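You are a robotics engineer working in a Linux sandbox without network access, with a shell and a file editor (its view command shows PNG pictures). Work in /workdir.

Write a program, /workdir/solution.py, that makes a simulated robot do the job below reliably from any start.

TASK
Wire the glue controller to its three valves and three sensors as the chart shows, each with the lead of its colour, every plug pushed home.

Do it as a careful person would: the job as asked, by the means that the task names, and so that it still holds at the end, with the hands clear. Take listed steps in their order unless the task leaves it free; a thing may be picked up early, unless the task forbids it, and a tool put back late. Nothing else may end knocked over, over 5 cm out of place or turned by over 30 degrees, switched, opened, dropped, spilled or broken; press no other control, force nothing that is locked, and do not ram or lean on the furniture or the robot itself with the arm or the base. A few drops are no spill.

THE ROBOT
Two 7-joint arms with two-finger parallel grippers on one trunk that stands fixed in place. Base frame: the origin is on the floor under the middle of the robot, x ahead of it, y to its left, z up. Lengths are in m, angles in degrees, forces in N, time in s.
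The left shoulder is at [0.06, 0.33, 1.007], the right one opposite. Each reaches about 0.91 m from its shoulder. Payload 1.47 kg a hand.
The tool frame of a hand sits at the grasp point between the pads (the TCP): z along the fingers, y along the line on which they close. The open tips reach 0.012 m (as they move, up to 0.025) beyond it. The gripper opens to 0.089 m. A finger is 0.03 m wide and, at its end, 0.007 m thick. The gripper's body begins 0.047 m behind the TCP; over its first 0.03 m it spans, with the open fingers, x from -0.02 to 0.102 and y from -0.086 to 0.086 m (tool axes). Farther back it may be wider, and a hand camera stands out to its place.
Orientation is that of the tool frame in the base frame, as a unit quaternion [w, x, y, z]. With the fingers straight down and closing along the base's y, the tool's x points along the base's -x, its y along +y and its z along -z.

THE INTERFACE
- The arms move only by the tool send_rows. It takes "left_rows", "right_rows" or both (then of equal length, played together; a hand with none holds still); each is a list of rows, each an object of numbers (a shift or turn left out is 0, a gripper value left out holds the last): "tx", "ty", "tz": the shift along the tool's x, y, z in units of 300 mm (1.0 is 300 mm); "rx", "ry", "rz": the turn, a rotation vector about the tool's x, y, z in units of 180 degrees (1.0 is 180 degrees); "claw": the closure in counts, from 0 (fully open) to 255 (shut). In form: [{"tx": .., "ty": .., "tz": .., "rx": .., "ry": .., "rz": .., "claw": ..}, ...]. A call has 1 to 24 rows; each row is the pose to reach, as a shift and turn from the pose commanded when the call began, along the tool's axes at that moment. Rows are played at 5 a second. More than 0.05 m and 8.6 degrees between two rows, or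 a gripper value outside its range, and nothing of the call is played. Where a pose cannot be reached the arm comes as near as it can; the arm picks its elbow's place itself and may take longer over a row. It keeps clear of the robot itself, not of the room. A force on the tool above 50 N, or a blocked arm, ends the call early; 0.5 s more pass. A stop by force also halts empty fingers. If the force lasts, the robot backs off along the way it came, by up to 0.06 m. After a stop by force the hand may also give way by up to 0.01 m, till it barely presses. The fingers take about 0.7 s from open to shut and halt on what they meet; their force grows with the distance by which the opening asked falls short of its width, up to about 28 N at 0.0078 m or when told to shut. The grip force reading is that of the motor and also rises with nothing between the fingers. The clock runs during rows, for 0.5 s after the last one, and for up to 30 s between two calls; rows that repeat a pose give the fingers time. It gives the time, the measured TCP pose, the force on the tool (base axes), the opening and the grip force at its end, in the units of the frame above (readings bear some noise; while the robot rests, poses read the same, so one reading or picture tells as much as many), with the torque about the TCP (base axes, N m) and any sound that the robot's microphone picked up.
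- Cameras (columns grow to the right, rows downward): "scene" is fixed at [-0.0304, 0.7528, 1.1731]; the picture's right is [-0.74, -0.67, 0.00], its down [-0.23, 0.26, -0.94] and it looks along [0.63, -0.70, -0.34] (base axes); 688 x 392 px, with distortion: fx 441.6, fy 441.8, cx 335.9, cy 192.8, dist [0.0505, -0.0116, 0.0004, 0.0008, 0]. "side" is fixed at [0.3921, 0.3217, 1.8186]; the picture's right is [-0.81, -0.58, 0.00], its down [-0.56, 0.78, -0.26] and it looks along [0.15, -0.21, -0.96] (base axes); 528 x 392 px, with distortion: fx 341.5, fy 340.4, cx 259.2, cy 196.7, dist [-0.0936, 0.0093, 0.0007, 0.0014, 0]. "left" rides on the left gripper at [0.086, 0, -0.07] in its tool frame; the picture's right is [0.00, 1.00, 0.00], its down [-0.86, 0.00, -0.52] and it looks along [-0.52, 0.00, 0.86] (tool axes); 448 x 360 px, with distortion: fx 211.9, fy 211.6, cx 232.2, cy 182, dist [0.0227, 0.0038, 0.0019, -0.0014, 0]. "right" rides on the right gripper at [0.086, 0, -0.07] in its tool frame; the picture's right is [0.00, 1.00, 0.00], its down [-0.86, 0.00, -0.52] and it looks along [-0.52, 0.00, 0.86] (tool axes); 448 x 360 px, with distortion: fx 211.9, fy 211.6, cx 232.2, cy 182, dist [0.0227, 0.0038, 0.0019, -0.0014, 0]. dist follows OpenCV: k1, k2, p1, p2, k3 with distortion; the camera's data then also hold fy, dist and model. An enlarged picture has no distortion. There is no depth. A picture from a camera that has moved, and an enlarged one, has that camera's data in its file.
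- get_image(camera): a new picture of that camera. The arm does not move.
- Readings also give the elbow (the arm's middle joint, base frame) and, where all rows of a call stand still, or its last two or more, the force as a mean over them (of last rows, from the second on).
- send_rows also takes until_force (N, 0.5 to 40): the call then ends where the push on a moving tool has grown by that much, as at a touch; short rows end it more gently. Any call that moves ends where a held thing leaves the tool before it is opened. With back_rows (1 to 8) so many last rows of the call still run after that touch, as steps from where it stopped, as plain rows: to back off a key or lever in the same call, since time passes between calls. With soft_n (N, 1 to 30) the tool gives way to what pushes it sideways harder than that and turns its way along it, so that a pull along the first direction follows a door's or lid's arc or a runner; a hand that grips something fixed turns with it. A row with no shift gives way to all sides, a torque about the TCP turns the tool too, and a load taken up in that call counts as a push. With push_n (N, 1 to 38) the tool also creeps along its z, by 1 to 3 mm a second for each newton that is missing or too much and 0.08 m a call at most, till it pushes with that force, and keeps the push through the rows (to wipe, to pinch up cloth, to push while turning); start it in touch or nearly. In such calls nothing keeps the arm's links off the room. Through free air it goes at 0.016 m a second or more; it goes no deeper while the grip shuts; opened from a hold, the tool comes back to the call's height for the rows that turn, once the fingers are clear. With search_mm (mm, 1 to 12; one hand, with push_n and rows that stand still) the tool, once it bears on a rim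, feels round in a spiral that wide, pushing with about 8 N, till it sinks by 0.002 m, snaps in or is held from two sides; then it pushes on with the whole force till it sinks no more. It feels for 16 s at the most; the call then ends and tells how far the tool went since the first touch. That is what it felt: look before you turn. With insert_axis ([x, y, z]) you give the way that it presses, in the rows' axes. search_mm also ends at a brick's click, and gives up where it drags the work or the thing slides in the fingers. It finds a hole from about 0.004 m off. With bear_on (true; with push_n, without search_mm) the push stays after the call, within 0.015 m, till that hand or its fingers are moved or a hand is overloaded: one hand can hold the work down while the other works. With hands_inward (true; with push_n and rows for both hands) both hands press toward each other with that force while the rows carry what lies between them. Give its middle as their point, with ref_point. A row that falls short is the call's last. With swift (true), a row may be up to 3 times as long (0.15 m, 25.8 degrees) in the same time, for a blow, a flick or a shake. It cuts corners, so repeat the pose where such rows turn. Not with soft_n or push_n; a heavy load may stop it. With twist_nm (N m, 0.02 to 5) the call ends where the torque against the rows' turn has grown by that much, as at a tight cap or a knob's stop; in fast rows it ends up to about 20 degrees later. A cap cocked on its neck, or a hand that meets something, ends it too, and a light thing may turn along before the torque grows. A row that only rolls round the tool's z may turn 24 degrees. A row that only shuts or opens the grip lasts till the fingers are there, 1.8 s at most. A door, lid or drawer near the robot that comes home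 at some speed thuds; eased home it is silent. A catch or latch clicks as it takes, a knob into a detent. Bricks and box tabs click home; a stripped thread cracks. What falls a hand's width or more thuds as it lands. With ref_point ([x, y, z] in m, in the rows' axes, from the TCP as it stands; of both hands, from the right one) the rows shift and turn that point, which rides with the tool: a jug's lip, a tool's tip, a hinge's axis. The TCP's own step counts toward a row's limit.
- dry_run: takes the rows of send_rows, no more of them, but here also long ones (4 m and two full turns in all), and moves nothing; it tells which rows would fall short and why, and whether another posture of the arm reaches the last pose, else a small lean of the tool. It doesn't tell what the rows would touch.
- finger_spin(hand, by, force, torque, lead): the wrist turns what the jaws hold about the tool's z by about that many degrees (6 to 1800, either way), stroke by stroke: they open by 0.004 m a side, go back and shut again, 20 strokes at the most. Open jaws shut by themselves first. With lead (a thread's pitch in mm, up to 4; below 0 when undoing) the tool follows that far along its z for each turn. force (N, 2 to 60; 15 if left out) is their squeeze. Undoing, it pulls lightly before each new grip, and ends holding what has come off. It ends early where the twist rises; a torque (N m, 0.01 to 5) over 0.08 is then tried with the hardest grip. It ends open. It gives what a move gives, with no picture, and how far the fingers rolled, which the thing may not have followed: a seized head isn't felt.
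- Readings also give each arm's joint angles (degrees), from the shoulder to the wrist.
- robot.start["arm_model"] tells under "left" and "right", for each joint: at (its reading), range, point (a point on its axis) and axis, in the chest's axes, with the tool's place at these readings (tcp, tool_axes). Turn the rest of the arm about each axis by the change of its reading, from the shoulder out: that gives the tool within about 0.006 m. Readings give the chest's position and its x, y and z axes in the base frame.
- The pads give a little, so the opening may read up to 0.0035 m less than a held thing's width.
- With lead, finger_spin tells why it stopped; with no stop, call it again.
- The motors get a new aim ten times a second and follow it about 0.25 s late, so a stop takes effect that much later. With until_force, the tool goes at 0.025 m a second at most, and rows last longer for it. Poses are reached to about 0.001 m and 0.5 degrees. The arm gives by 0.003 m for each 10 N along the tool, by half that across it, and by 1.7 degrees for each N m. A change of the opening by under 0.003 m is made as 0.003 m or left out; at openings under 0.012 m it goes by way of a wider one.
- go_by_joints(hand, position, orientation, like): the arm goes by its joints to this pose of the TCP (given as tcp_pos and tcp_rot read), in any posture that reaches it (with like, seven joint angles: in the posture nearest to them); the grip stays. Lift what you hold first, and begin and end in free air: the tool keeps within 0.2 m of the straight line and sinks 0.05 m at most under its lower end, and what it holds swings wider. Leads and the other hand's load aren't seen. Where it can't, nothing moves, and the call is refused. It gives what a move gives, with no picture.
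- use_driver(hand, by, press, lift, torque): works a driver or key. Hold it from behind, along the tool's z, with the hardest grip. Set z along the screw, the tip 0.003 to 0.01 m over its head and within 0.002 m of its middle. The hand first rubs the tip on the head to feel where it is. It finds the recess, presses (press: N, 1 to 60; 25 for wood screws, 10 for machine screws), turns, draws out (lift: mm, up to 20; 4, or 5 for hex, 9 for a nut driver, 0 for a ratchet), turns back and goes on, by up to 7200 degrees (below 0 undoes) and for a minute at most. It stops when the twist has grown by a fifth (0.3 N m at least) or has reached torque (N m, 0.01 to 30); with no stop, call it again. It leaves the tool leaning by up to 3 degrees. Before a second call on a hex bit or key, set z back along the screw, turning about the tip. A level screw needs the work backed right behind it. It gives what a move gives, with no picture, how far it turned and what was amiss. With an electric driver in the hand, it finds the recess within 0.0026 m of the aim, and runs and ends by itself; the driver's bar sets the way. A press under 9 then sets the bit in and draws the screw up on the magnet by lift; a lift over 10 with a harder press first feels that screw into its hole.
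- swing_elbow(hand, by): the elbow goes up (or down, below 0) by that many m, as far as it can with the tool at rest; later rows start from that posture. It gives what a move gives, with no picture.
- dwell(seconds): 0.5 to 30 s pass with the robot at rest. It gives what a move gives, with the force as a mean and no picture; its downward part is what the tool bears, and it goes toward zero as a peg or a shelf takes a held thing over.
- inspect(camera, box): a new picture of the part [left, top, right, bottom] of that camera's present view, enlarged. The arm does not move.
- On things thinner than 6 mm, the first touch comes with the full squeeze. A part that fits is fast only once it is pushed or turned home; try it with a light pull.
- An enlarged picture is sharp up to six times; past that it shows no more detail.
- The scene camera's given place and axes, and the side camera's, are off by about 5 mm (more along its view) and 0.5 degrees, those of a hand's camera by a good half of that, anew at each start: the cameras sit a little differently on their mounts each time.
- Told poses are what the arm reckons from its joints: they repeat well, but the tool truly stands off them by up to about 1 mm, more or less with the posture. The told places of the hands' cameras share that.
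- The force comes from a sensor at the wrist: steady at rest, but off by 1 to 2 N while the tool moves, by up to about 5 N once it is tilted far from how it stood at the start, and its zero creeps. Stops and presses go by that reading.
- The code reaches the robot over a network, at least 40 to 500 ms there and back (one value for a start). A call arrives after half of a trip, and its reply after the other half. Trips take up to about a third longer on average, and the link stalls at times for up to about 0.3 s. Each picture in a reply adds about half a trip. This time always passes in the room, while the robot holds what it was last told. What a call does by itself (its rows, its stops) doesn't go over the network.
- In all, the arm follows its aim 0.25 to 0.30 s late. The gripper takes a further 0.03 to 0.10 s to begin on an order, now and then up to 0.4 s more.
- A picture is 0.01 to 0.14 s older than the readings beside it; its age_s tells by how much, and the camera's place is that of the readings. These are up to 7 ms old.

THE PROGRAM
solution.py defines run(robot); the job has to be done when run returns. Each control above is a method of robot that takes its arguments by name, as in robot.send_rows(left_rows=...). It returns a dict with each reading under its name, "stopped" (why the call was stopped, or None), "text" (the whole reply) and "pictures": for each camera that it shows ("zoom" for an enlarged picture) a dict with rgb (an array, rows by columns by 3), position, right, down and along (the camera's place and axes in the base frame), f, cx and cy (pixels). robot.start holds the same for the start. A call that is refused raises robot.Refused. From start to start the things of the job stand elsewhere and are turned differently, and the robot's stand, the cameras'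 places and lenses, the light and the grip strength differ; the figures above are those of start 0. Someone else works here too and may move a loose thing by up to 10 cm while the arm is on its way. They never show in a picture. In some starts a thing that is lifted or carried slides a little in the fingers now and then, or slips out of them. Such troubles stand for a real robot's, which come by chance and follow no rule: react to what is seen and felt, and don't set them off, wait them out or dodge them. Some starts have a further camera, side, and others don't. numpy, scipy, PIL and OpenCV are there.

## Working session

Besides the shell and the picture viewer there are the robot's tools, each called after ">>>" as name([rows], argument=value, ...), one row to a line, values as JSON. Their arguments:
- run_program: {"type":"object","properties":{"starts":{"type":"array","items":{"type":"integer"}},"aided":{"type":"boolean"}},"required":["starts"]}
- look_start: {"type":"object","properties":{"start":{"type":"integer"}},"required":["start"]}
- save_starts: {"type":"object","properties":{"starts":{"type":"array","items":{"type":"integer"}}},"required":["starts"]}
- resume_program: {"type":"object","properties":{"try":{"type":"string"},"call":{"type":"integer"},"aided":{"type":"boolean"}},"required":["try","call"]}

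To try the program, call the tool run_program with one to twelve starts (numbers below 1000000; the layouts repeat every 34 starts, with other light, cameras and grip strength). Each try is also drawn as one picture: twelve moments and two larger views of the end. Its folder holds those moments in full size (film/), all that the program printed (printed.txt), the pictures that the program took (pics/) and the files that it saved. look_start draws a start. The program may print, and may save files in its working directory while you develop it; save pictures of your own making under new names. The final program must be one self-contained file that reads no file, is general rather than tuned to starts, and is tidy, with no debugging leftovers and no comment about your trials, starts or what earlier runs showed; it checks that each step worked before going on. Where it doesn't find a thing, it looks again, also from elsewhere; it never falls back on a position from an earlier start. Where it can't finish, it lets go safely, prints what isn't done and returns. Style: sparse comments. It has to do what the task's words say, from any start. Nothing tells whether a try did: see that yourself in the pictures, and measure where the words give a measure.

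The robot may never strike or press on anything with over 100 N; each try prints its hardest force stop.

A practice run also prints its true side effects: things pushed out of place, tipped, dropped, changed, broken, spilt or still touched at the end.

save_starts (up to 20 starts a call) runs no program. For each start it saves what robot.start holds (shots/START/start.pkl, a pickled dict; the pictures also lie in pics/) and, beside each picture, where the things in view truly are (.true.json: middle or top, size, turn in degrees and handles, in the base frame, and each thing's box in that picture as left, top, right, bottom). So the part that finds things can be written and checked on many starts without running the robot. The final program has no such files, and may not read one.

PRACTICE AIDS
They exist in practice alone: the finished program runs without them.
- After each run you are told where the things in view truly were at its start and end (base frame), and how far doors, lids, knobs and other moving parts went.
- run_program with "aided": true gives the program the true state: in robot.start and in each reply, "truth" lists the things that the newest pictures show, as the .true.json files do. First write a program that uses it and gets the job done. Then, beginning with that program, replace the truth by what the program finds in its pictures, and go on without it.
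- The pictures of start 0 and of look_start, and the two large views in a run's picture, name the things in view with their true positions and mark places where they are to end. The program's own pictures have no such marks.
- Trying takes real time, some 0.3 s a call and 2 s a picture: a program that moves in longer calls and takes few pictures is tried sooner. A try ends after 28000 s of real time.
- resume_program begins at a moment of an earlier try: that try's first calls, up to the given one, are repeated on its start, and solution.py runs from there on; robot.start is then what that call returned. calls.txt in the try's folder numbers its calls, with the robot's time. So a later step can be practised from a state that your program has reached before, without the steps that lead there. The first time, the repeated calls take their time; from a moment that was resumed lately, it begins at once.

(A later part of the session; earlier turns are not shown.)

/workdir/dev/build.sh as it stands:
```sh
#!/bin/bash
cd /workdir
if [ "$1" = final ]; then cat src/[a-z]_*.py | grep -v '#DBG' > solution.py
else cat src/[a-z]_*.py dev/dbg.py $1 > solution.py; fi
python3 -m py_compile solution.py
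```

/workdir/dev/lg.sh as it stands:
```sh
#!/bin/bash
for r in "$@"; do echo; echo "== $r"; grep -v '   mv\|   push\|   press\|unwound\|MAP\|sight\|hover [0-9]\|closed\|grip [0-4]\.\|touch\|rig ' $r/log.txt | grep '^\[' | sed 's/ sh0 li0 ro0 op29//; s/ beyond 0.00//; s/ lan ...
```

```bash
cd /workdir; grep -v '   push' runs/023_start13/log.txt | cut -c1-230 | head -70
```

```text
[4 453]    mv l [0.436, 0.229, 1.04, 0.17, 22.0, 0.0] err  F [0.4, -0.7, -0.3] w 0.0889 [15, -34, 3, 142, -7, 51, 21]  
[4 453]    mv r [0.437, -0.291, 1.04, 0.17, 22.0, 0.0] err  F [-0.1, 0.2, -0.1] w 0.0889 [13, -37, -5, 145, -8, 50, 12]  
[8 453] MAP yel:(186 197 -68),(233 180 -72) gre:(48 257 -82),(97 250 -82) bla:(216 2 -64),(171 23 -65)
[9 455]    mv l [0.436, 0.229, 1.04, 0.17, 22.0, 0.0] err  F [0.5, -0.6, -0.4] w 0.0889 [15, -34, 3, 142, -7, 51, 21]  
[9 455]    mv r [0.437, -0.291, 1.04, 0.17, 22.0, 0.0] err  F [-0.3, 0.3, -0.1] w 0.0889 [13, -37, -5, 145, -8, 50, 12]  
[13 455] MAP yel:(186 197 -68),(233 180 -72) gre:(48 257 -82),(97 251 -84) bla:(216 2 -64),(171 23 -65)
[14 455] STEP green left cost 0.8 (97 251 -84) sh0 li0 ro0 op29 beyond 0.00 -> port 4 landing (130 -270 -88)
[15 461]    mv l [0.517, 0.284, 0.845, -84.123, 30.0, 0.0] err  F [0.1, 0.3, 0.6] w 0.0287 [53, 21, -63, 127, 58, 62, -130]  
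[15 461]    mv r [0.3, -0.53, 1.07, 0.0, 20.0, 0.0] err  F [-0.1, 0.3, -0.1] w 0.0287 [0, -57, -32, 141, -20, 72, -20]  
[17 462]    mv l [0.572, 0.288, 0.845, -82.47, 30.0, 0.0] err  F [0.1, 0.6, 0.9] w 0.0287 [44, 30, -56, 115, 62, 67, -128]  
[17 462]    mv r [0.3, -0.53, 1.07, 0.0, 20.0, 0.0] err  F [-0.1, 0.3, -0.1] w 0.0287 [0, -57, -32, 141, -20, 72, -20]  
[18 462] hover 0.99 [0.099  0.2495 0.0071] [-82.4   0.7] true-est [2.1, 1.2, 0.7] tilt 0
[18 462] grip 0.0 sh0 li0 ro0 op29 (99 250 -82)
[19 464]    mv l [0.58, 0.232, 0.793, -82.388, 30.0, 0.0] err [0.3, 2.0, 0.6, 0.0, -0.1, -0.0] F [0.1, 0.4, 0.5] w 0.0287 [46, 37, -51, 115, 72, 62, -129]  
[20 466]    mv l [0.58, 0.232, 0.771, -82.388, 30.0, 0.0] err  F [0.6, 0.5, 0.6] w 0.0287 [44, 40, -48, 115, 74, 61, -131]  
[21 467]    mv l [0.58, 0.232, 0.771, -82.388, 30.0, 0.0] err  F [0.4, 0.4, 1.1] w 0.0150 [44, 40, -48, 115, 74, 61, -131]  
[21 467] closed 0.0150 short -0.0008 False
[22 487]    mv l [0.632, 0.217, 1.245, -11.221, 34.657, 0.0] err [0.6, -3.1, -1.3, 0.1, -0.3, 0.2] F [1.1, -0.2, -1.2] w 0.0150 [90, 29, -105, 85, 41, 70, -23]  
[23 492]    mv l [0.557, -0.288, 1.252, -50.243, 81.552, 0.0] err  F [2.0, 1.0, -0.1] w 0.0150 [92, 46, -65, 67, 100, 16, -61]  
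[24 494]    mv l [0.552, -0.325, 1.253, -53.112, 85.0, 0.0] err [0.3, 0.8, -1.8, 0.1, -0.3, 0.1] F [1.9, 1.3, -0.1] w 0.0150 [87, 50, -61, 58, 105, 15, -64]  
[25 500]    mv l [0.567, -0.052, 0.865, 0.17, 30.0, 0.0] err [-0.2, 1.7, 1.6, -0.1, 0.0, 0.4] F [0.9, -0.7, -0.7] w 0.0150 [41, 52, 14, 60, 138, -54, -112]  
[26 501]    mv l [0.587, -0.052, 0.815, 0.17, 30.0, 0.0] err  F [0.6, -0.9, -1.0] w 0.0150 [40, 60, 14, 55, 136, -52, -111]  
[27 501] dry left hand would fall short: row 1 (row 1: the arm is stretched; short by 0.041 m and 0.0 degrees; another posture of the arm reaches the last pose)
[28 502]    mv r [0.3, -0.53, 1.07, 0.0, 20.0, 0.0] err  F [-0.2, 0.2, -0.1] w 0.0287 [0, -57, -32, 141, -20, 72, -20]  
[29 502] dry left hand would fall short: row 5, 6, 7, 8, 9, 10, 11 (row 5: the arm is stretched; short by 0.119 m and 3.0 degrees; another posture of the arm reaches the last pose)
[30 505]    mv l [0.587, -0.052, 0.771, 0.17, 30.0, 0.0] err  F [1.7, -1.0, 0.4] w 0.0150 [41, 63, 13, 57, 134, -48, -107] stopped in row 4 (left hand): the force on the tool changed by as much as was asked; the c 
[31 506]    mv l [0.586, -0.052, 0.772, 0.17, 30.129, 0.191] err  F [1.3, -0.5, -0.4] w 0.0290 [41, 63, 13, 57, 134, -48, -107]  
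[32 508]    mv l [0.587, -0.052, 0.861, 0.17, 30.0, 0.0] err  F [0.7, -0.3, -0.3] w 0.0290 [38, 58, 19, 51, 134, -58, -114]  
[33 511]    mv l [0.436, 0.229, 1.04, 0.17, 22.0, 0.0] err  F [0.8, -0.6, -0.4] w 0.0889 [3, -6, 16, 110, 174, -55, -158]  
[33 511]    mv r [0.437, -0.291, 1.04, 0.17, 22.0, 0.0] err  F [0.0, 0.4, -0.1] w 0.0886 [12, -37, -4, 145, -6, 51, 11]  
[34 516]    unwound left [15.2, -33.9, 2.5, 142.7, -6.6, 50.2, 21.1] [ 0.      0.0002 -0.0002  0.1675  0.1475 -0.0661] None
[38 516] MAP yel:(187 198 -70),(233 181 -71) gre:(58 -265 -54),(76 -14 27) bla:(216 1 -64),(172 23 -65)
[39 516] STEP green right cost 1.1 (76 -14 27) sh0 li0 ro0 op29 beyond 0.00 -> port 4 landing (130 -270 -88)
[40 521]    mv r [0.57, -0.129, 0.845, 26.778, 30.0, 0.0] err [-2.2, 0.9, -1.2, 0.0, -0.6, 0.1] F [0.0, 0.1, 0.0] w 0.0290 [20, 14, 4, 135, 22, 2, -25]  
[40 521]    mv l [0.3, 0.53, 1.07, 0.0, 20.0, 0.0] err  F [1.0, -0.8, -0.4] w 0.0283 [2, -58, -33, 142, -21, 72, -19]  
[42 522]    mv r [0.54, -0.075, 0.845, 22.677, 30.0, 0.0] err  F [-0.2, 0.6, -0.1] w 0.0290 [48, 14, -18, 137, 10, 0, -1]  
[42 522]    mv l [0.3, 0.53, 1.07, 0.0, 20.0, 0.0] err  F [0.8, -0.4, -0.3] w 0.0283 [1, -58, -33, 142, -21, 72, -19]  
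[43 522] hover 0.95 [ 0.0767 -0.0166  0.0072] [25.1  2.3] true-est [-1.0, 1.2, 0.5] tilt 0
[43 522] grip 0.0 sh0 li0 ro0 op29 (77 -17 25)
[44 524]    mv r [0.593, -0.053, 0.793, 25.104, 30.0, 0.0] err  F [0.1, 0.3, 0.1] w 0.0290 [34, 29, -4, 124, 14, -2, -8]  
[45 526]    mv r [0.593, -0.053, 0.771, 25.104, 30.0, 0.0] err  F [-0.1, 0.2, -0.1] w 0.0290 [32, 32, -2, 123, 14, -5, -9]  
[46 527]    mv r [0.593, -0.053, 0.771, 25.104, 30.0, 0.0] err  F [-0.1, 0.0, 0.2] w 0.0150 [32, 32, -2, 123, 14, -5, -9]  
[46 527] closed 0.0150 short 0.0006 False
[47 550]    mv r [0.635, -0.292, 1.245, 3.756, 33.536, 0.0] err [2.8, -0.9, -0.3, 0.2, -0.4, 0.3] F [-0.1, 0.5, -0.5] w 0.0150 [34, -1, -30, 86, 0, 62, 0]  
[48 554]    mv r [0.611, -0.327, 1.253, 0.263, 30.0, 0.0] err  F [-0.1, 0.3, -0.3] w 0.0150 [32, -4, -30, 84, -3, 69, 2]  
[49 560]    mv r [0.567, -0.052, 0.882, 0.17, 30.0, 0.0] err [-2.7, 1.3, 0.8, 0.1, -0.2, 0.3] F [0.0, 0.4, -0.1] w 0.0150 [46, 14, -16, 124, -34, 19, 61]  
[50 562]    mv r [0.587, -0.052, 0.815, 0.17, 30.0, 0.0] err  F [-0.2, 0.5, -0.3] w 0.0150 [45, 26, -18, 120, -37, 11, 65]  
[52 565]    mv l [0.521, 0.238, 0.89, 0.17, 30.0, -30.0] err  F [1.1, 0.0, 0.3] w 0.0283 [86, -26, -78, 153, 27, -2, -17]  
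[53 566]    mv r [0.587, -0.052, 0.815, 0.17, 30.0, 0.0] err  F [0.0, 0.2, -0.2] w 0.0150 [45, 26, -18, 120, -37, 11, 65]  
[55 566] sight est-exp [ 0.  -2.4  0.3  0.   1.1] tilt 0.9 socket [-0.5 -1.3  0. ] [True, True] [0.63 0.6 ] true-est [-0.1, 1.9, 0.1] tilt 0
[56 568]    mv r [0.638, -0.05, 0.816, 0.17, 28.743, 0.0] err  F [-0.4, 0.1, -0.1] w 0.0150 [36, 32, -11, 110, -30, 15, 55]  
[57 570]    mv r [0.646, -0.05, 0.816, 0.17, 28.743, 0.0] err  F [-4.5, -0.6, 1.1] w 0.0150 [35, 33, -10, 108, -29, 16, 54]  
[58 571]    mv r [0.648, -0.051, 0.816, 0.17, 28.743, 0.0] err [-2.2, 0.0, 0.4, 0.2, -0.5, -0.1] F [-5.6, -0.6, 1.6] w 0.0150 [35, 33, -9, 108, -28, 16, 53]  
[59 572]    mv r [0.65, -0.051, 0.817, 0.17, 28.743, 0.0] err [-3.2, 0.1, -0.0, 0.0, -0.5, -0.2] F [-7.8, -1.6, 2.4] w 0.0150 [35, 33, -9, 107, -28, 17, 53]  
[60 573]    mv r [0.652, -0.051, 0.818, 0.17, 28.743, 0.0] err [-4.5, 0.7, -0.7, 0.1, -0.8, -0.1] F [-10.0, -1.3, 1.9] w 0.0150 [34, 33, -9, 107, -28, 17, 52]  
[61 574]    mv r [0.654, -0.052, 0.818, 0.17, 28.743, 0.0] err [-6.0, 0.9, -1.1, 0.2, -1.0, -0.1] F [-12.5, -1.6, 2.7] w 0.0150 [34, 33, -8, 107, -27, 17, 52]  
[62 575]    mv r [0.656, -0.052, 0.819, 0.17, 28.743, 0.0] err [-7.2, 1.4, -1.6, 0.2, -1.2, -0.2] F [-15.1, -1.8, 2.4] w 0.0150 [33, 33, -8, 106, -27, 18, 52]  
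[63 576]    mv r [0.658, -0.053, 0.82, 0.17, 28.743, 0.0] err [-5.4, 1.6, -2.7, 0.4, -1.1, -0.0] F [-9.3, 0.3, -0.5] w 0.0150 [33, 34, -8, 106, -27, 18, 51]  snap
[64 577]    mv r [0.655, -0.053, 0.82, 0.17, 28.743, 0.0] err [-2.8, 1.5, -2.8, 0.3, -1.0, 0.0] F [-4.5, 1.2, -2.2] w 0.0150 [33, 34, -8, 106, -27, 17, 51]  
[64 577] PUSH port 4 home
[65 579]    mv r [0.655, -0.053, 0.82, 0.17, 28.743, 0.0] err [-2.7, 1.6, -2.6, 0.4, -1.0, 0.1] F [-0.3, 0.2, 0.0] w 0.0252 [33, 34, -8, 106, -27, 17, 51]  
[66 580]    mv r [0.63, -0.053, 0.87, 0.17, 28.743, 0.0] err [3.1, -1.7, 2.8, 0.4, -0.4, 0.2] F [-0.2, 0.5, 0.0] w 0.0252 [33, 24, -7, 110, -26, 22, 50]  
[67 583]    mv l [0.436, 0.229, 1.04, 0.17, 22.0, 0.0] err  F [1.4, -0.6, -0.8] w 0.0889 [24, -34, -4, 142, -13, 51, 26]  
[67 583]    mv r [0.437, -0.291, 1.04, 0.17, 22.0, 0.0] err  F [0.0, 0.1, -0.2] w 0.0889 [23, -37, -14, 144, -15, 52, 17]  
[71 583] MAP yel:(186 196 -68),(233 180 -71) gre:(38 -253 -37) bla:(173 24 -66),(216 1 -65)
[72 583] STEP green right cost -3.2 (38 -253 -37) sh0 li4.4 ro15 op22 rough beyond 0.00 -> (110 -290 -102) landing -
[73 588]    mv r [0.552, -0.288, 0.845, -37.381, 30.0, 0.0] err  F [-0.2, 0.5, 0.1] w 0.0287 [6, 8, 2, 136, -56, 26, 95]  
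[73 588]    mv l [0.3, 0.53, 1.07, 0.0, 20.0, 0.0] err  F [0.9, -0.6, 0.0] w 0.0287 [10, -62, -36, 141, -27, 76, -13]  
[75 589]    mv r [0.588, -0.241, 0.845, -38.089, 30.0, 0.0] err  F [-0.2, 0.4, -0.3] w 0.0287 [9, 15, 5, 126, -52, 31, 96]  
[75 589]    mv l [0.3, 0.53, 1.07, 0.0, 20.0, 0.0] err  F [0.9, -0.8, -0.1] w 0.0287 [9, -62, -36, 141, -28, 76, -13]  
```

```bash
cd /workdir; dev/build.sh; df -h /workdir | tail -1; du -sh runs
```

```text
/dev/vda        252G  4.6G   77G   6% /
3.0G	runs
```

>>> run_program(starts=[13,17,18,23,24,25,26,27], aided=true)

```text
start 13: the program ran to its end; ended at 1132 s after 631 calls; force stops 0; side effects: none; picture: runs/024_start13/film.png
truly, at the start (base frame, m): red lead middle [0.551, -0.374, 0.744]; red plug middle [0.575, -0.25, 0.748], turned -132.0 degrees; red plug middle [0.622, -0.269, 0.748], turned -156.0 degrees; yellow lead middle [0.429, 0.276, 0.743]; yellow plug middle [0.448, 0.151, 0.748], turned -81.0 degrees; yellow plug middle [0.494, 0.168, 0.748], turned -82.0 degrees; blue lead middle [0.647, -0.029, 0.743]; blue plug middle [0.584, 0.068, 0.748], turned -59.0 degrees; blue plug middle [0.623, 0.099, 0.748], turned -48.0 degrees; white lead middle [0.485, -0.366, 0.744]; white plug middle [0.473, -0.239, 0.748], turned -17.0 degrees; white plug middle [0.522, -0.246, 0.748], turned -118.0 degrees; green lead middle [0.592, 0.346, 0.743]; green plug middle [0.584, 0.22, 0.748], turned -77.0 degrees; green plug middle [0.633, 0.227, 0.748], turned -81.0 degrees; black lead middle [0.432, 0.095, 0.743]
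truly, at the end (base frame, m): red lead middle [0.593, 0.216, 0.774]; red plug middle [0.665, 0.075, 0.792], turned -176.0 degrees; red plug middle [0.665, 0.34, 0.791], turned 90.0 degrees; yellow lead middle [0.585, 0.145, 0.776]; yellow plug middle [0.665, 0.033, 0.793], turned -11.0 degrees; yellow plug middle [0.665, 0.26, 0.792], turned -51.0 degrees; blue lead middle [0.555, 0.094, 0.764]; blue plug middle [0.665, 0.18, 0.792], turned 90.0 degrees; blue plug middle [0.665, -0.009, 0.792], turned -126.0 degrees; white lead middle [0.565, -0.165, 0.775]; white plug middle [0.665, -0.093, 0.793], turned -43.0 degrees; white plug middle [0.665, -0.24, 0.792], turned -90.0 degrees; green lead middle [0.569, -0.182, 0.782]; green plug middle [0.665, -0.051, 0.793], turned -90.0 degrees; green plug middle [0.665, -0.32, 0.792], turned 76.0 degrees; black lead middle [0.571, -0.263, 0.777]
All twelve plugs are home.

start 17: the program ran to its end; ended at 969 s after 596 calls; force stops 0; side effects: none; picture: runs/024_start17/film.png
truly, at the start (base frame, m): red lead middle [0.558, -0.441, 0.744]; red plug middle [0.567, -0.315, 0.748], turned 74.0 degrees; red plug middle [0.615, -0.327, 0.748], turned -10.0 degrees; yellow lead middle [0.527, 0.188, 0.744]; yellow plug middle [0.452, 0.084, 0.748], turned -68.0 degrees; yellow plug middle [0.498, 0.068, 0.748], turned -112.0 degrees; blue lead middle [0.587, -0.21, 0.743]; blue plug middle [0.571, -0.085, 0.748], turned -92.0 degrees; blue plug middle [0.621, -0.088, 0.748], turned -92.0 degrees; white lead middle [0.53, -0.507, 0.743]; white plug middle [0.467, -0.397, 0.748], turned -75.0 degrees; white plug middle [0.516, -0.382, 0.748], turned -35.0 degrees; green lead middle [0.565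, 0.192, 0.745]; green plug middle [0.599, 0.068, 0.748], turned 29.0 degrees; green plug middle [0.645, 0.097, 0.748], turned -52.0 degrees; black lead middle [0.483, -0.062, 0.743]
truly, at the end (base frame, m): red lead middle [0.565, 0.1, 0.769]; red plug middle [0.665, 0.24, 0.792], turned -89.0 degrees; red plug middle [0.665, -0.025, 0.792], turned 138.0 degrees; yellow lead middle [0.563, 0.038, 0.771]; yellow plug middle [0.665, 0.16, 0.793], turned -90.0 degrees; yellow plug middle [0.665, -0.068, 0.792], turned -89.0 degrees; blue lead middle [0.567, -0.016, 0.775]; blue plug middle [0.665, -0.109, 0.791], turned 15.0 degrees; blue plug middle [0.665, 0.08, 0.792], turned 98.0 degrees; white lead middle [0.548, -0.265, 0.767]; white plug middle [0.665, -0.193, 0.792], turned -172.0 degrees; white plug middle [0.665, -0.34, 0.792], turned 123.0 degrees; green lead middle [0.568, -0.27, 0.806]; green plug middle [0.665, -0.151, 0.793], turned 25.0 degrees; green plug middle [0.665, -0.42, 0.792], turned -90.0 degrees; black lead middle [0.573, -0.373, 0.789]
All twelve plugs are home.

start 18: the program ran to its end; ended at 1338 s after 674 calls; force stops 0; side effects: none; picture: runs/024_start18/film.png
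truly, at the start (base frame, m): red lead middle [0.511, -0.357, 0.743]; red plug middle [0.568, -0.243, 0.748], turned -121.0 degrees; red plug middle [0.607, -0.275, 0.748], turned -123.0 degrees; yellow lead middle [0.444, 0.355, 0.743]; yellow plug middle [0.434, 0.229, 0.748], turned -88.0 degrees; yellow plug middle [0.484, 0.235, 0.748], turned -86.0 degrees; blue lead middle [0.635, -0.016, 0.743]; blue plug middle [0.597, 0.105, 0.748], turned -83.0 degrees; blue plug middle [0.647, 0.11, 0.748], turned -80.0 degrees; white lead middle [0.45, -0.412, 0.744]; white plug middle [0.455, -0.285, 0.748], turned -44.0 degrees; white plug middle [0.503, -0.298, 0.748], turned -105.0 degrees; green lead middle [0.645, 0.307, 0.743]; green plug middle [0.58, 0.207, 0.748], turned -118.0 degrees; green plug middle [0.622, 0.179, 0.748], turned -127.0 degrees; black lead middle [0.491, 0.014, 0.743]
truly, at the end (base frame, m): red lead middle [0.605, 0.213, 0.794]; red plug middle [0.665, 0.075, 0.793], turned -177.0 degrees; red plug middle [0.665, 0.339, 0.792], turned 91.0 degrees; yellow lead middle [0.564, 0.151, 0.771]; yellow plug middle [0.665, 0.26, 0.792], turned -89.0 degrees; yellow plug middle [0.665, 0.033, 0.792], turned 64.0 degrees; blue lead middle [0.552, 0.088, 0.768]; blue plug middle [0.665, 0.18, 0.792], turned -153.0 degrees; blue plug middle [0.665, -0.009, 0.792], turned -116.0 degrees; white lead middle [0.555, -0.172, 0.78]; white plug middle [0.665, -0.093, 0.793], turned -1.0 degrees; white plug middle [0.665, -0.24, 0.792], turned 56.0 degrees; green lead middle [0.577, -0.186, 0.78]; green plug middle [0.665, -0.051, 0.792], turned 80.0 degrees; green plug middle [0.665, -0.32, 0.792], turned 90.0 degrees; black lead middle [0.57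, -0.265, 0.77]
All twelve plugs are home.

start 23: the program ran to its end; ended at 1054 s after 584 calls; force stops 0; side effects: none; picture: runs/024_start23/film.png
truly, at the start (base frame, m): red lead middle [0.637, -0.337, 0.743]; red plug middle [0.562, -0.241, 0.748], turned -54.0 degrees; red plug middle [0.603, -0.212, 0.748], turned 74.0 degrees; yellow lead middle [0.493, 0.314, 0.743]; yellow plug middle [0.466, 0.191, 0.748], turned -96.0 degrees; yellow plug middle [0.516, 0.19, 0.748], turned -94.0 degrees; blue lead middle [0.618, -0.202, 0.744]; blue plug middle [0.583, -0.085, 0.748], turned -77.0 degrees; blue plug middle [0.632, -0.074, 0.748], turned -77.0 degrees; white lead middle [0.483, -0.321, 0.743]; white plug middle [0.438, -0.202, 0.748], turned -75.0 degrees; white plug middle [0.488, -0.194, 0.748], turned -80.0 degrees; green lead middle [0.637, 0.282, 0.743]; green plug middle [0.594, 0.163, 0.748], turned -93.0 degrees; green plug middle [0.643, 0.156, 0.748], turned -98.0 degrees; black lead middle [0.477, 0.072, 0.743]
truly, at the end (base frame, m): red lead middle [0.567, 0.187, 0.79]; red plug middle [0.665, 0.34, 0.793], turned -139.0 degrees; red plug middle [0.665, 0.075, 0.793], turned -91.0 degrees; yellow lead middle [0.58, 0.146, 0.766]; yellow plug middle [0.665, 0.26, 0.792], turned -19.0 degrees; yellow plug middle [0.665, 0.033, 0.792], turned -99.0 degrees; blue lead middle [0.569, 0.114, 0.777]; blue plug middle [0.665, 0.18, 0.792], turned -90.0 degrees; blue plug middle [0.665, -0.009, 0.792], turned -98.0 degrees; white lead middle [0.56, -0.167, 0.771]; white plug middle [0.665, -0.24, 0.793], turned 174.0 degrees; white plug middle [0.665, -0.093, 0.792], turned -130.0 degrees; green lead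 middle [0.575, -0.175, 0.772]; green plug middle [0.665, -0.051, 0.792], turned -95.0 degrees; green plug middle [0.665, -0.32, 0.792], turned -81.0 degrees; black lead middle [0.566, -0.268, 0.768]
All twelve plugs are home.

start 24: the program ran to its end; ended at 951 s after 561 calls; force stops 0; side effects: none; picture: runs/024_start24/film.png
truly, at the start (base frame, m): red lead middle [0.617, -0.398, 0.743]; red plug middle [0.546, -0.292, 0.748], turned -66.0 degrees; red plug middle [0.592, -0.273, 0.748], turned -62.0 degrees; yellow lead middle [0.492, 0.293, 0.744]; yellow plug middle [0.442, 0.176, 0.748], turned -4.0 degrees; yellow plug middle [0.491, 0.169, 0.748], turned -44.0 degrees; blue lead middle [0.609, -0.033, 0.743]; blue plug middle [0.535, 0.07, 0.748], turned -65.0 degrees; blue plug middle [0.581, 0.09, 0.748], turned -62.0 degrees; white lead middle [0.499, -0.315, 0.743]; white plug middle [0.485, -0.192, 0.748], turned -85.0 degrees; white plug middle [0.535, -0.192, 0.748], turned -88.0 degrees; green lead middle [0.535, 0.319, 0.744]; green plug middle [0.559, 0.186, 0.748], turned -69.0 degrees; green plug middle [0.603, 0.224, 0.748], turned -60.0 degrees; black lead middle [0.42, 0.059, 0.743]
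truly, at the end (base frame, m): red lead middle [0.575, 0.206, 0.784]; red plug middle [0.665, 0.075, 0.792], turned 135.0 degrees; red plug middle [0.665, 0.34, 0.793], turned 161.0 degrees; yellow lead middle [0.574, 0.149, 0.78]; yellow plug middle [0.665, 0.033, 0.792], turned 158.0 degrees; yellow plug middle [0.665, 0.26, 0.793], turned -90.0 degrees; blue lead middle [0.553, 0.095, 0.77]; blue plug middle [0.665, 0.18, 0.792], turned -128.0 degrees; blue plug middle [0.665, -0.009, 0.792], turned 90.0 degrees; white lead middle [0.562, -0.164, 0.765]; white plug middle [0.665, -0.24, 0.792], turned -83.0 degrees; white plug middle [0.665, -0.093, 0.792], turned -83.0 degrees; green lead middle [0.565, -0.179, 0.776]; green plug middle [0.665, -0.32, 0.792], turned -90.0 degrees; green plug middle [0.665, -0.051, 0.792], turned 6.0 degrees; black lead middle [0.572, -0.271, 0.774]
All twelve plugs are home.

start 25: the program ran to its end; ended at 1122 s after 576 calls; force stops 0; side effects: none; picture: runs/024_start25/film.png
truly, at the start (base frame, m): red lead middle [0.458, -0.369, 0.743]; red plug middle [0.449, -0.243, 0.748], turned -96.0 degrees; red plug middle [0.498, -0.249, 0.748], turned -92.0 degrees; yellow lead middle [0.365, 0.384, 0.744]; yellow plug middle [0.333, 0.264, 0.748], turned -120.0 degrees; yellow plug middle [0.37, 0.258, 0.748], turned -96.0 degrees; blue lead middle [0.501, -0.023, 0.743]; blue plug middle [0.504, 0.104, 0.748], turned -102.0 degrees; blue plug middle [0.553, 0.092, 0.748], turned -99.0 degrees; white lead middle [0.398, -0.261, 0.743]; white plug middle [0.386, -0.135, 0.748], turned -90.0 degrees; white plug middle [0.436, -0.14, 0.748], turned -95.0 degrees; green lead middle [0.446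, 0.305, 0.743]; green plug middle [0.486, 0.187, 0.748], turned -50.0 degrees; green plug middle [0.531, 0.21, 0.748], turned -50.0 degrees; black lead middle [0.334, 0.096, 0.743]
truly, at the end (base frame, m): red lead middle [0.482, 0.256, 0.77]; red plug middle [0.565, 0.124, 0.792], turned 130.0 degrees; red plug middle [0.565, 0.39, 0.792], turned 141.0 degrees; yellow lead middle [0.464, 0.2, 0.77]; yellow plug middle [0.565, 0.31, 0.792], turned -127.0 degrees; yellow plug middle [0.565, 0.083, 0.792], turned -54.0 degrees; blue lead middle [0.47, 0.135, 0.767]; blue plug middle [0.565, 0.041, 0.792], turned 111.0 degrees; blue plug middle [0.565, 0.23, 0.792], turned 141.0 degrees; white lead middle [0.448, -0.116, 0.766]; white plug middle [0.565, -0.043, 0.793], turned 150.0 degrees; white plug middle [0.565, -0.19, 0.793], turned 172.0 degrees; green lead middle [0.475, -0.134, 0.772]; green plug middle [0.565, -0.001, 0.792], turned -72.0 degrees; green plug middle [0.565, -0.27, 0.791], turned -169.0 degrees; black lead middle [0.472, -0.221, 0.777]
All twelve plugs are home.

start 26: the program ran to its end; ended at 1099 s after 623 calls; force stops 0; side effects: none; picture: runs/024_start26/film.png
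truly, at the start (base frame, m): red lead middle [0.469, -0.471, 0.743]; red plug middle [0.482, -0.345, 0.748], turned -106.0 degrees; red plug middle [0.53, -0.36, 0.748], turned -102.0 degrees; yellow lead middle [0.354, 0.259, 0.743]; yellow plug middle [0.353, 0.132, 0.748], turned -85.0 degrees; yellow plug middle [0.402, 0.142, 0.748], turned -83.0 degrees; blue lead middle [0.431, -0.178, 0.743]; blue plug middle [0.446, -0.049, 0.748], turned -126.0 degrees; blue plug middle [0.49, -0.072, 0.748], turned -116.0 degrees; white lead middle [0.302, -0.4, 0.741]; white plug middle [0.359, -0.287, 0.748], turned -91.0 degrees; white plug middle [0.398, -0.318, 0.748], turned -63.0 degrees; green lead middle [0.554, 0.253, 0.743]; green plug middle [0.498, 0.149, 0.748], turned -114.0 degrees; green plug middle [0.541, 0.123, 0.748], turned -129.0 degrees; black lead middle [0.3, -0.078, 0.741]
truly, at the end (base frame, m): red lead middle [0.475, 0.106, 0.777]; red plug middle [0.565, -0.025, 0.792], turned 170.0 degrees; red plug middle [0.565, 0.24, 0.792], turned -115.0 degrees; yellow lead middle [0.458, 0.041, 0.795]; yellow plug middle [0.565, 0.16, 0.793], turned 16.0 degrees; yellow plug middle [0.565, -0.067, 0.792], turned 149.0 degrees; blue lead middle [0.461, -0.016, 0.773]; blue plug middle [0.565, -0.109, 0.793], turned -91.0 degrees; blue plug middle [0.565, 0.08, 0.792], turned -165.0 degrees; white lead middle [0.462, -0.265, 0.766]; white plug middle [0.565, -0.34, 0.792], turned 144.0 degrees; white plug middle [0.565, -0.193, 0.792], turned -169.0 degrees; green lead middle [0.467, -0.283, 0.773]; green plug middle [0.565, -0.42, 0.792], turned -84.0 degrees; green plug middle [0.565, -0.151, 0.792], turned -122.0 degrees; black lead middle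 [0.489, -0.366, 0.772]
All twelve plugs are home.

start 27: the program ran to its end; ended at 996 s after 578 calls; force stops 0; side effects: none; picture: runs/024_start27/film.png
truly, at the start (base frame, m): red lead middle [0.582, -0.385, 0.743]; red plug middle [0.539, -0.265, 0.748], turned -80.0 degrees; red plug middle [0.588, -0.258, 0.748], turned -76.0 degrees; yellow lead middle [0.449, 0.345, 0.743]; yellow plug middle [0.403, 0.227, 0.748], turned -105.0 degrees; yellow plug middle [0.453, 0.218, 0.748], turned -103.0 degrees; blue lead middle [0.471, -0.121, 0.743]; blue plug middle [0.496, 0.006, 0.748], turned -124.0 degrees; blue plug middle [0.539, -0.019, 0.748], turned -118.0 degrees; white lead middle [0.455, -0.37, 0.743]; white plug middle [0.398, -0.257, 0.748], turned -69.0 degrees; white plug middle [0.447, -0.244, 0.748], turned -74.0 degrees; green lead middle [0.503, 0.208, 0.743]; green plug middle [0.495, 0.08, 0.748], turned -72.0 degrees; green plug middle [0.543, 0.091, 0.748], turned -77.0 degrees; black lead middle [0.4, 0.007, 0.743]
truly, at the end (base frame, m): red lead middle [0.513, 0.197, 0.779]; red plug middle [0.615, 0.34, 0.793], turned 173.0 degrees; red plug middle [0.615, 0.075, 0.792], turned -90.0 degrees; yellow lead middle [0.521, 0.156, 0.774]; yellow plug middle [0.615, 0.26, 0.792], turned -90.0 degrees; yellow plug middle [0.615, 0.033, 0.792], turned -15.0 degrees; blue lead middle [0.521, 0.086, 0.767]; blue plug middle [0.615, -0.009, 0.792], turned -135.0 degrees; blue plug middle [0.615, 0.18, 0.793], turned 166.0 degrees; white lead middle [0.508, -0.167, 0.781]; white plug middle [0.615, -0.24, 0.793], turned 175.0 degrees; white plug middle [0.615, -0.093, 0.793], turned 167.0 degrees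; green lead middle [0.531, -0.189, 0.775]; green plug middle [0.615, -0.051, 0.791], turned 167.0 degrees; green plug middle [0.615, -0.32, 0.792], turned -43.0 degrees; black lead middle [0.517, -0.263, 0.788]
All twelve plugs are home.
```

```bash
cd /workdir; dev/lg.sh runs/024_start18 runs/024_start13 runs/024_start25 | cut -c1-140
```

```text
== runs/024_start18

[31 46] blue left 0.3 (84 135 97) -> valve C landing (100 -10 -80) +
[64 120] blue left -7.2 (106 14 -62) -> port 3 +
[95 174] red right 0.9 (113 -213 52) -> port 1 landing (120 -130 -85) +
[129 248] red left -6.9 (133 -126 -77) -> valve A +
[160 325] black right 1.6 (195 -83 -103) -> pressure landing (130 -80 88) +
[194 405] black right -7.5 (64 -146 35) -> port 6 +
[225 458] white right 1.7 (209 -261 87) -> photo eye landing (130 -430 -88)
[229 467] grip 8.6 sh-10 li0 ro0 op22 rough (209 -262 88)
[235 471] white right 2.2 (226 -255 76) -> photo eye landing (130 -430 -88)
[239 480] grip 11.8 sh10 li3.8 ro0 op22 rough (226 -255 76)
[245 485] green left 1.7 (98 237 -123) -> port 4 landing (100 -250 -80) +
[279 565] green right -7.1 (112 -254 -71) -> encoder +
[311 619] yellow left 1.7 (196 264 -84) -> port 2 landing (140 360 90) +
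[345 693] yellow left -1.7 (90 335 66) sh10 li3.8 ro0 op22 rough -> (160 350 111)
[349 702] grip 8.0 (88 333 69)
[355 705] white right 2.7 (210 -261 87) -> photo eye landing (130 -430 -88)
[359 714] grip 9.8 sh-10 li0 ro0 op22 rough (209 -262 88)
[365 718] yellow left 1.2 (89 334 75) sh3 li0 ro0 op22 -> valve B
[369 726] grip 8.0 (87 333 70) +
[396 770] white right 3.2 (209 -262 87) -> photo eye landing (130 -430 -88)
[400 778] grip 8.2 sh-10 li0 ro0 op22 rough (209 -262 88)
[406 782] white right 3.7 (226 -255 76) -> photo eye landing (130 -430 -88)
[410 791] grip 10.8 sh0 li3.8 ro0 op24 (226 -254 76)
[416 795] white right 8.3 (210 -300 90) sh13 li-0.5 ro0 op16 rough beyond 0.04 -> (110 -420 90) landing (110 -480 -90)
[421 808] pick failed [ 0.0004 -0.0004  0.0005  0.1319 -0.0766 -0.1607] False
[429 815] white right 8.9 (237 -303 77) sh13 li-0.5 ro0 op16 rough beyond 0.05 -> (130 -410 90) landing (130 -480 -90)
[447 869] white right 4.1 (51 -528 -22) -> photo eye landing (90 -480 -80) +
[480 945] white right -7.3 (85 -461 -34) -> port 5
[494 992] held askew [ 0.6592 -0.0933  0.8207 -0.1124 12.0137  0.    ] 0.0028
[506 1032] white right -5.6 (135 -419 -73) -> port 5 +
== runs/024_start13

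[31 39] dry left hand would fall short: row 3, 4 (row 3: the arm is stretched; short by 0.046 m and 17.0 degrees; another posture 
[32 39] dry left hand would fall short: row 3, 4 (row 3: the arm is stretched; short by 0.046 m and 17.0 degrees; another posture 
[33 39] blue right 1.8 (97 99 127) sh3 li0 ro0 op22 -> port 3 landing (100 -130 -75)
[54 97] blue left 1.5 (115 -66 -38) -> valve C landing (110 -10 -82) +
[87 164] blue left -7.2 (102 15 -38) -> port 3 +
[117 203] red right 0.8 (106 -220 68) -> port 1 landing (110 -130 -83) +
[152 271] red left -6.9 (100 -208 -80) sh0 li0 ro0 op22 -> valve A
[156 279] grip 5.3 sh0 li3.8 ro0 op24 (105 -211 -80)
[162 282] red left -1.8 (103 -165 -90) sh13 li-0.5 ro0 op16 rough beyond 0.04 -> (110 -110 -105)
[177 311] red left -6.1 (107 -141 -119) -> valve A +
[207 379] black right 2.2 (178 19 -71) -> pressure landing (130 -70 88) +
[241 449] black right -7.4 (69 -109 58) -> port 6 +
[272 492] white right 2.3 (185 -157 150) -> photo eye landing (120 -430 -85) +
[305 558] white right -7.6 (54 -463 -48) -> port 5 +
[338 621] green left 3.7 (97 249 -82) sh10 li0 ro0 op22 rough -> (130 340 60) landing (180 -0 -96)
[342 628] grip 6.7 sh3 li0 ro0 op22 (99 249 -82)
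[349 635] green left 4.7 (48 257 -83) sh0 li4.4 ro15 op22 rough -> (130 340 60) landing (180 -0 -96)
[369 686] yellow left 1.7 (188 200 -72) -> valve B landing (100 480 78) +
[401 752] yellow left -7.5 (67 417 50) -> port 2 +
[432 809] green right 2.3 (137 303 9) -> encoder landing (150 -10 92) +
[467 879] green right -6.9 (132 -21 67) -> port 4 +
== runs/024_start25

[32 48] white right 1.2 (146 -159 85) -> photo eye landing (130 100 88) +
[65 122] white right -7.1 (113 66 75) -> port 5 +
[96 175] green left 0.7 (95 165 -60) -> port 4 landing (130 200 88) +
[130 249] green right -7.0 (130 192 63) -> encoder +
[162 328] blue left 0.3 (78 83 80) -> port 3 landing (100 240 80) +
[196 402] blue left -7.2 (106 180 75) -> valve C +
[227 455] red right 1.7 (133 -263 82) -> port 1 landing (130 320 87) +
[262 536] red left -7.1 (118 257 68) -> valve A +
[293 595] black right 1.5 (230 -50 -73) -> port 6 landing (130 -330 -87) +
[327 671] black right -5.8 (81 -292 -58) sh0 li3.8 ro0 op24 -> pressure +
[358 725] yellow left 1.7 (211 238 -95) -> port 2 landing (130 360 88) +
[391 796] yellow left -3.2 (58 320 44) sh10 li3.8 ro0 op22 rough -> (140 360 107)
[408 829] yellow left -6.4 (136 359 111) -> valve B +
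```

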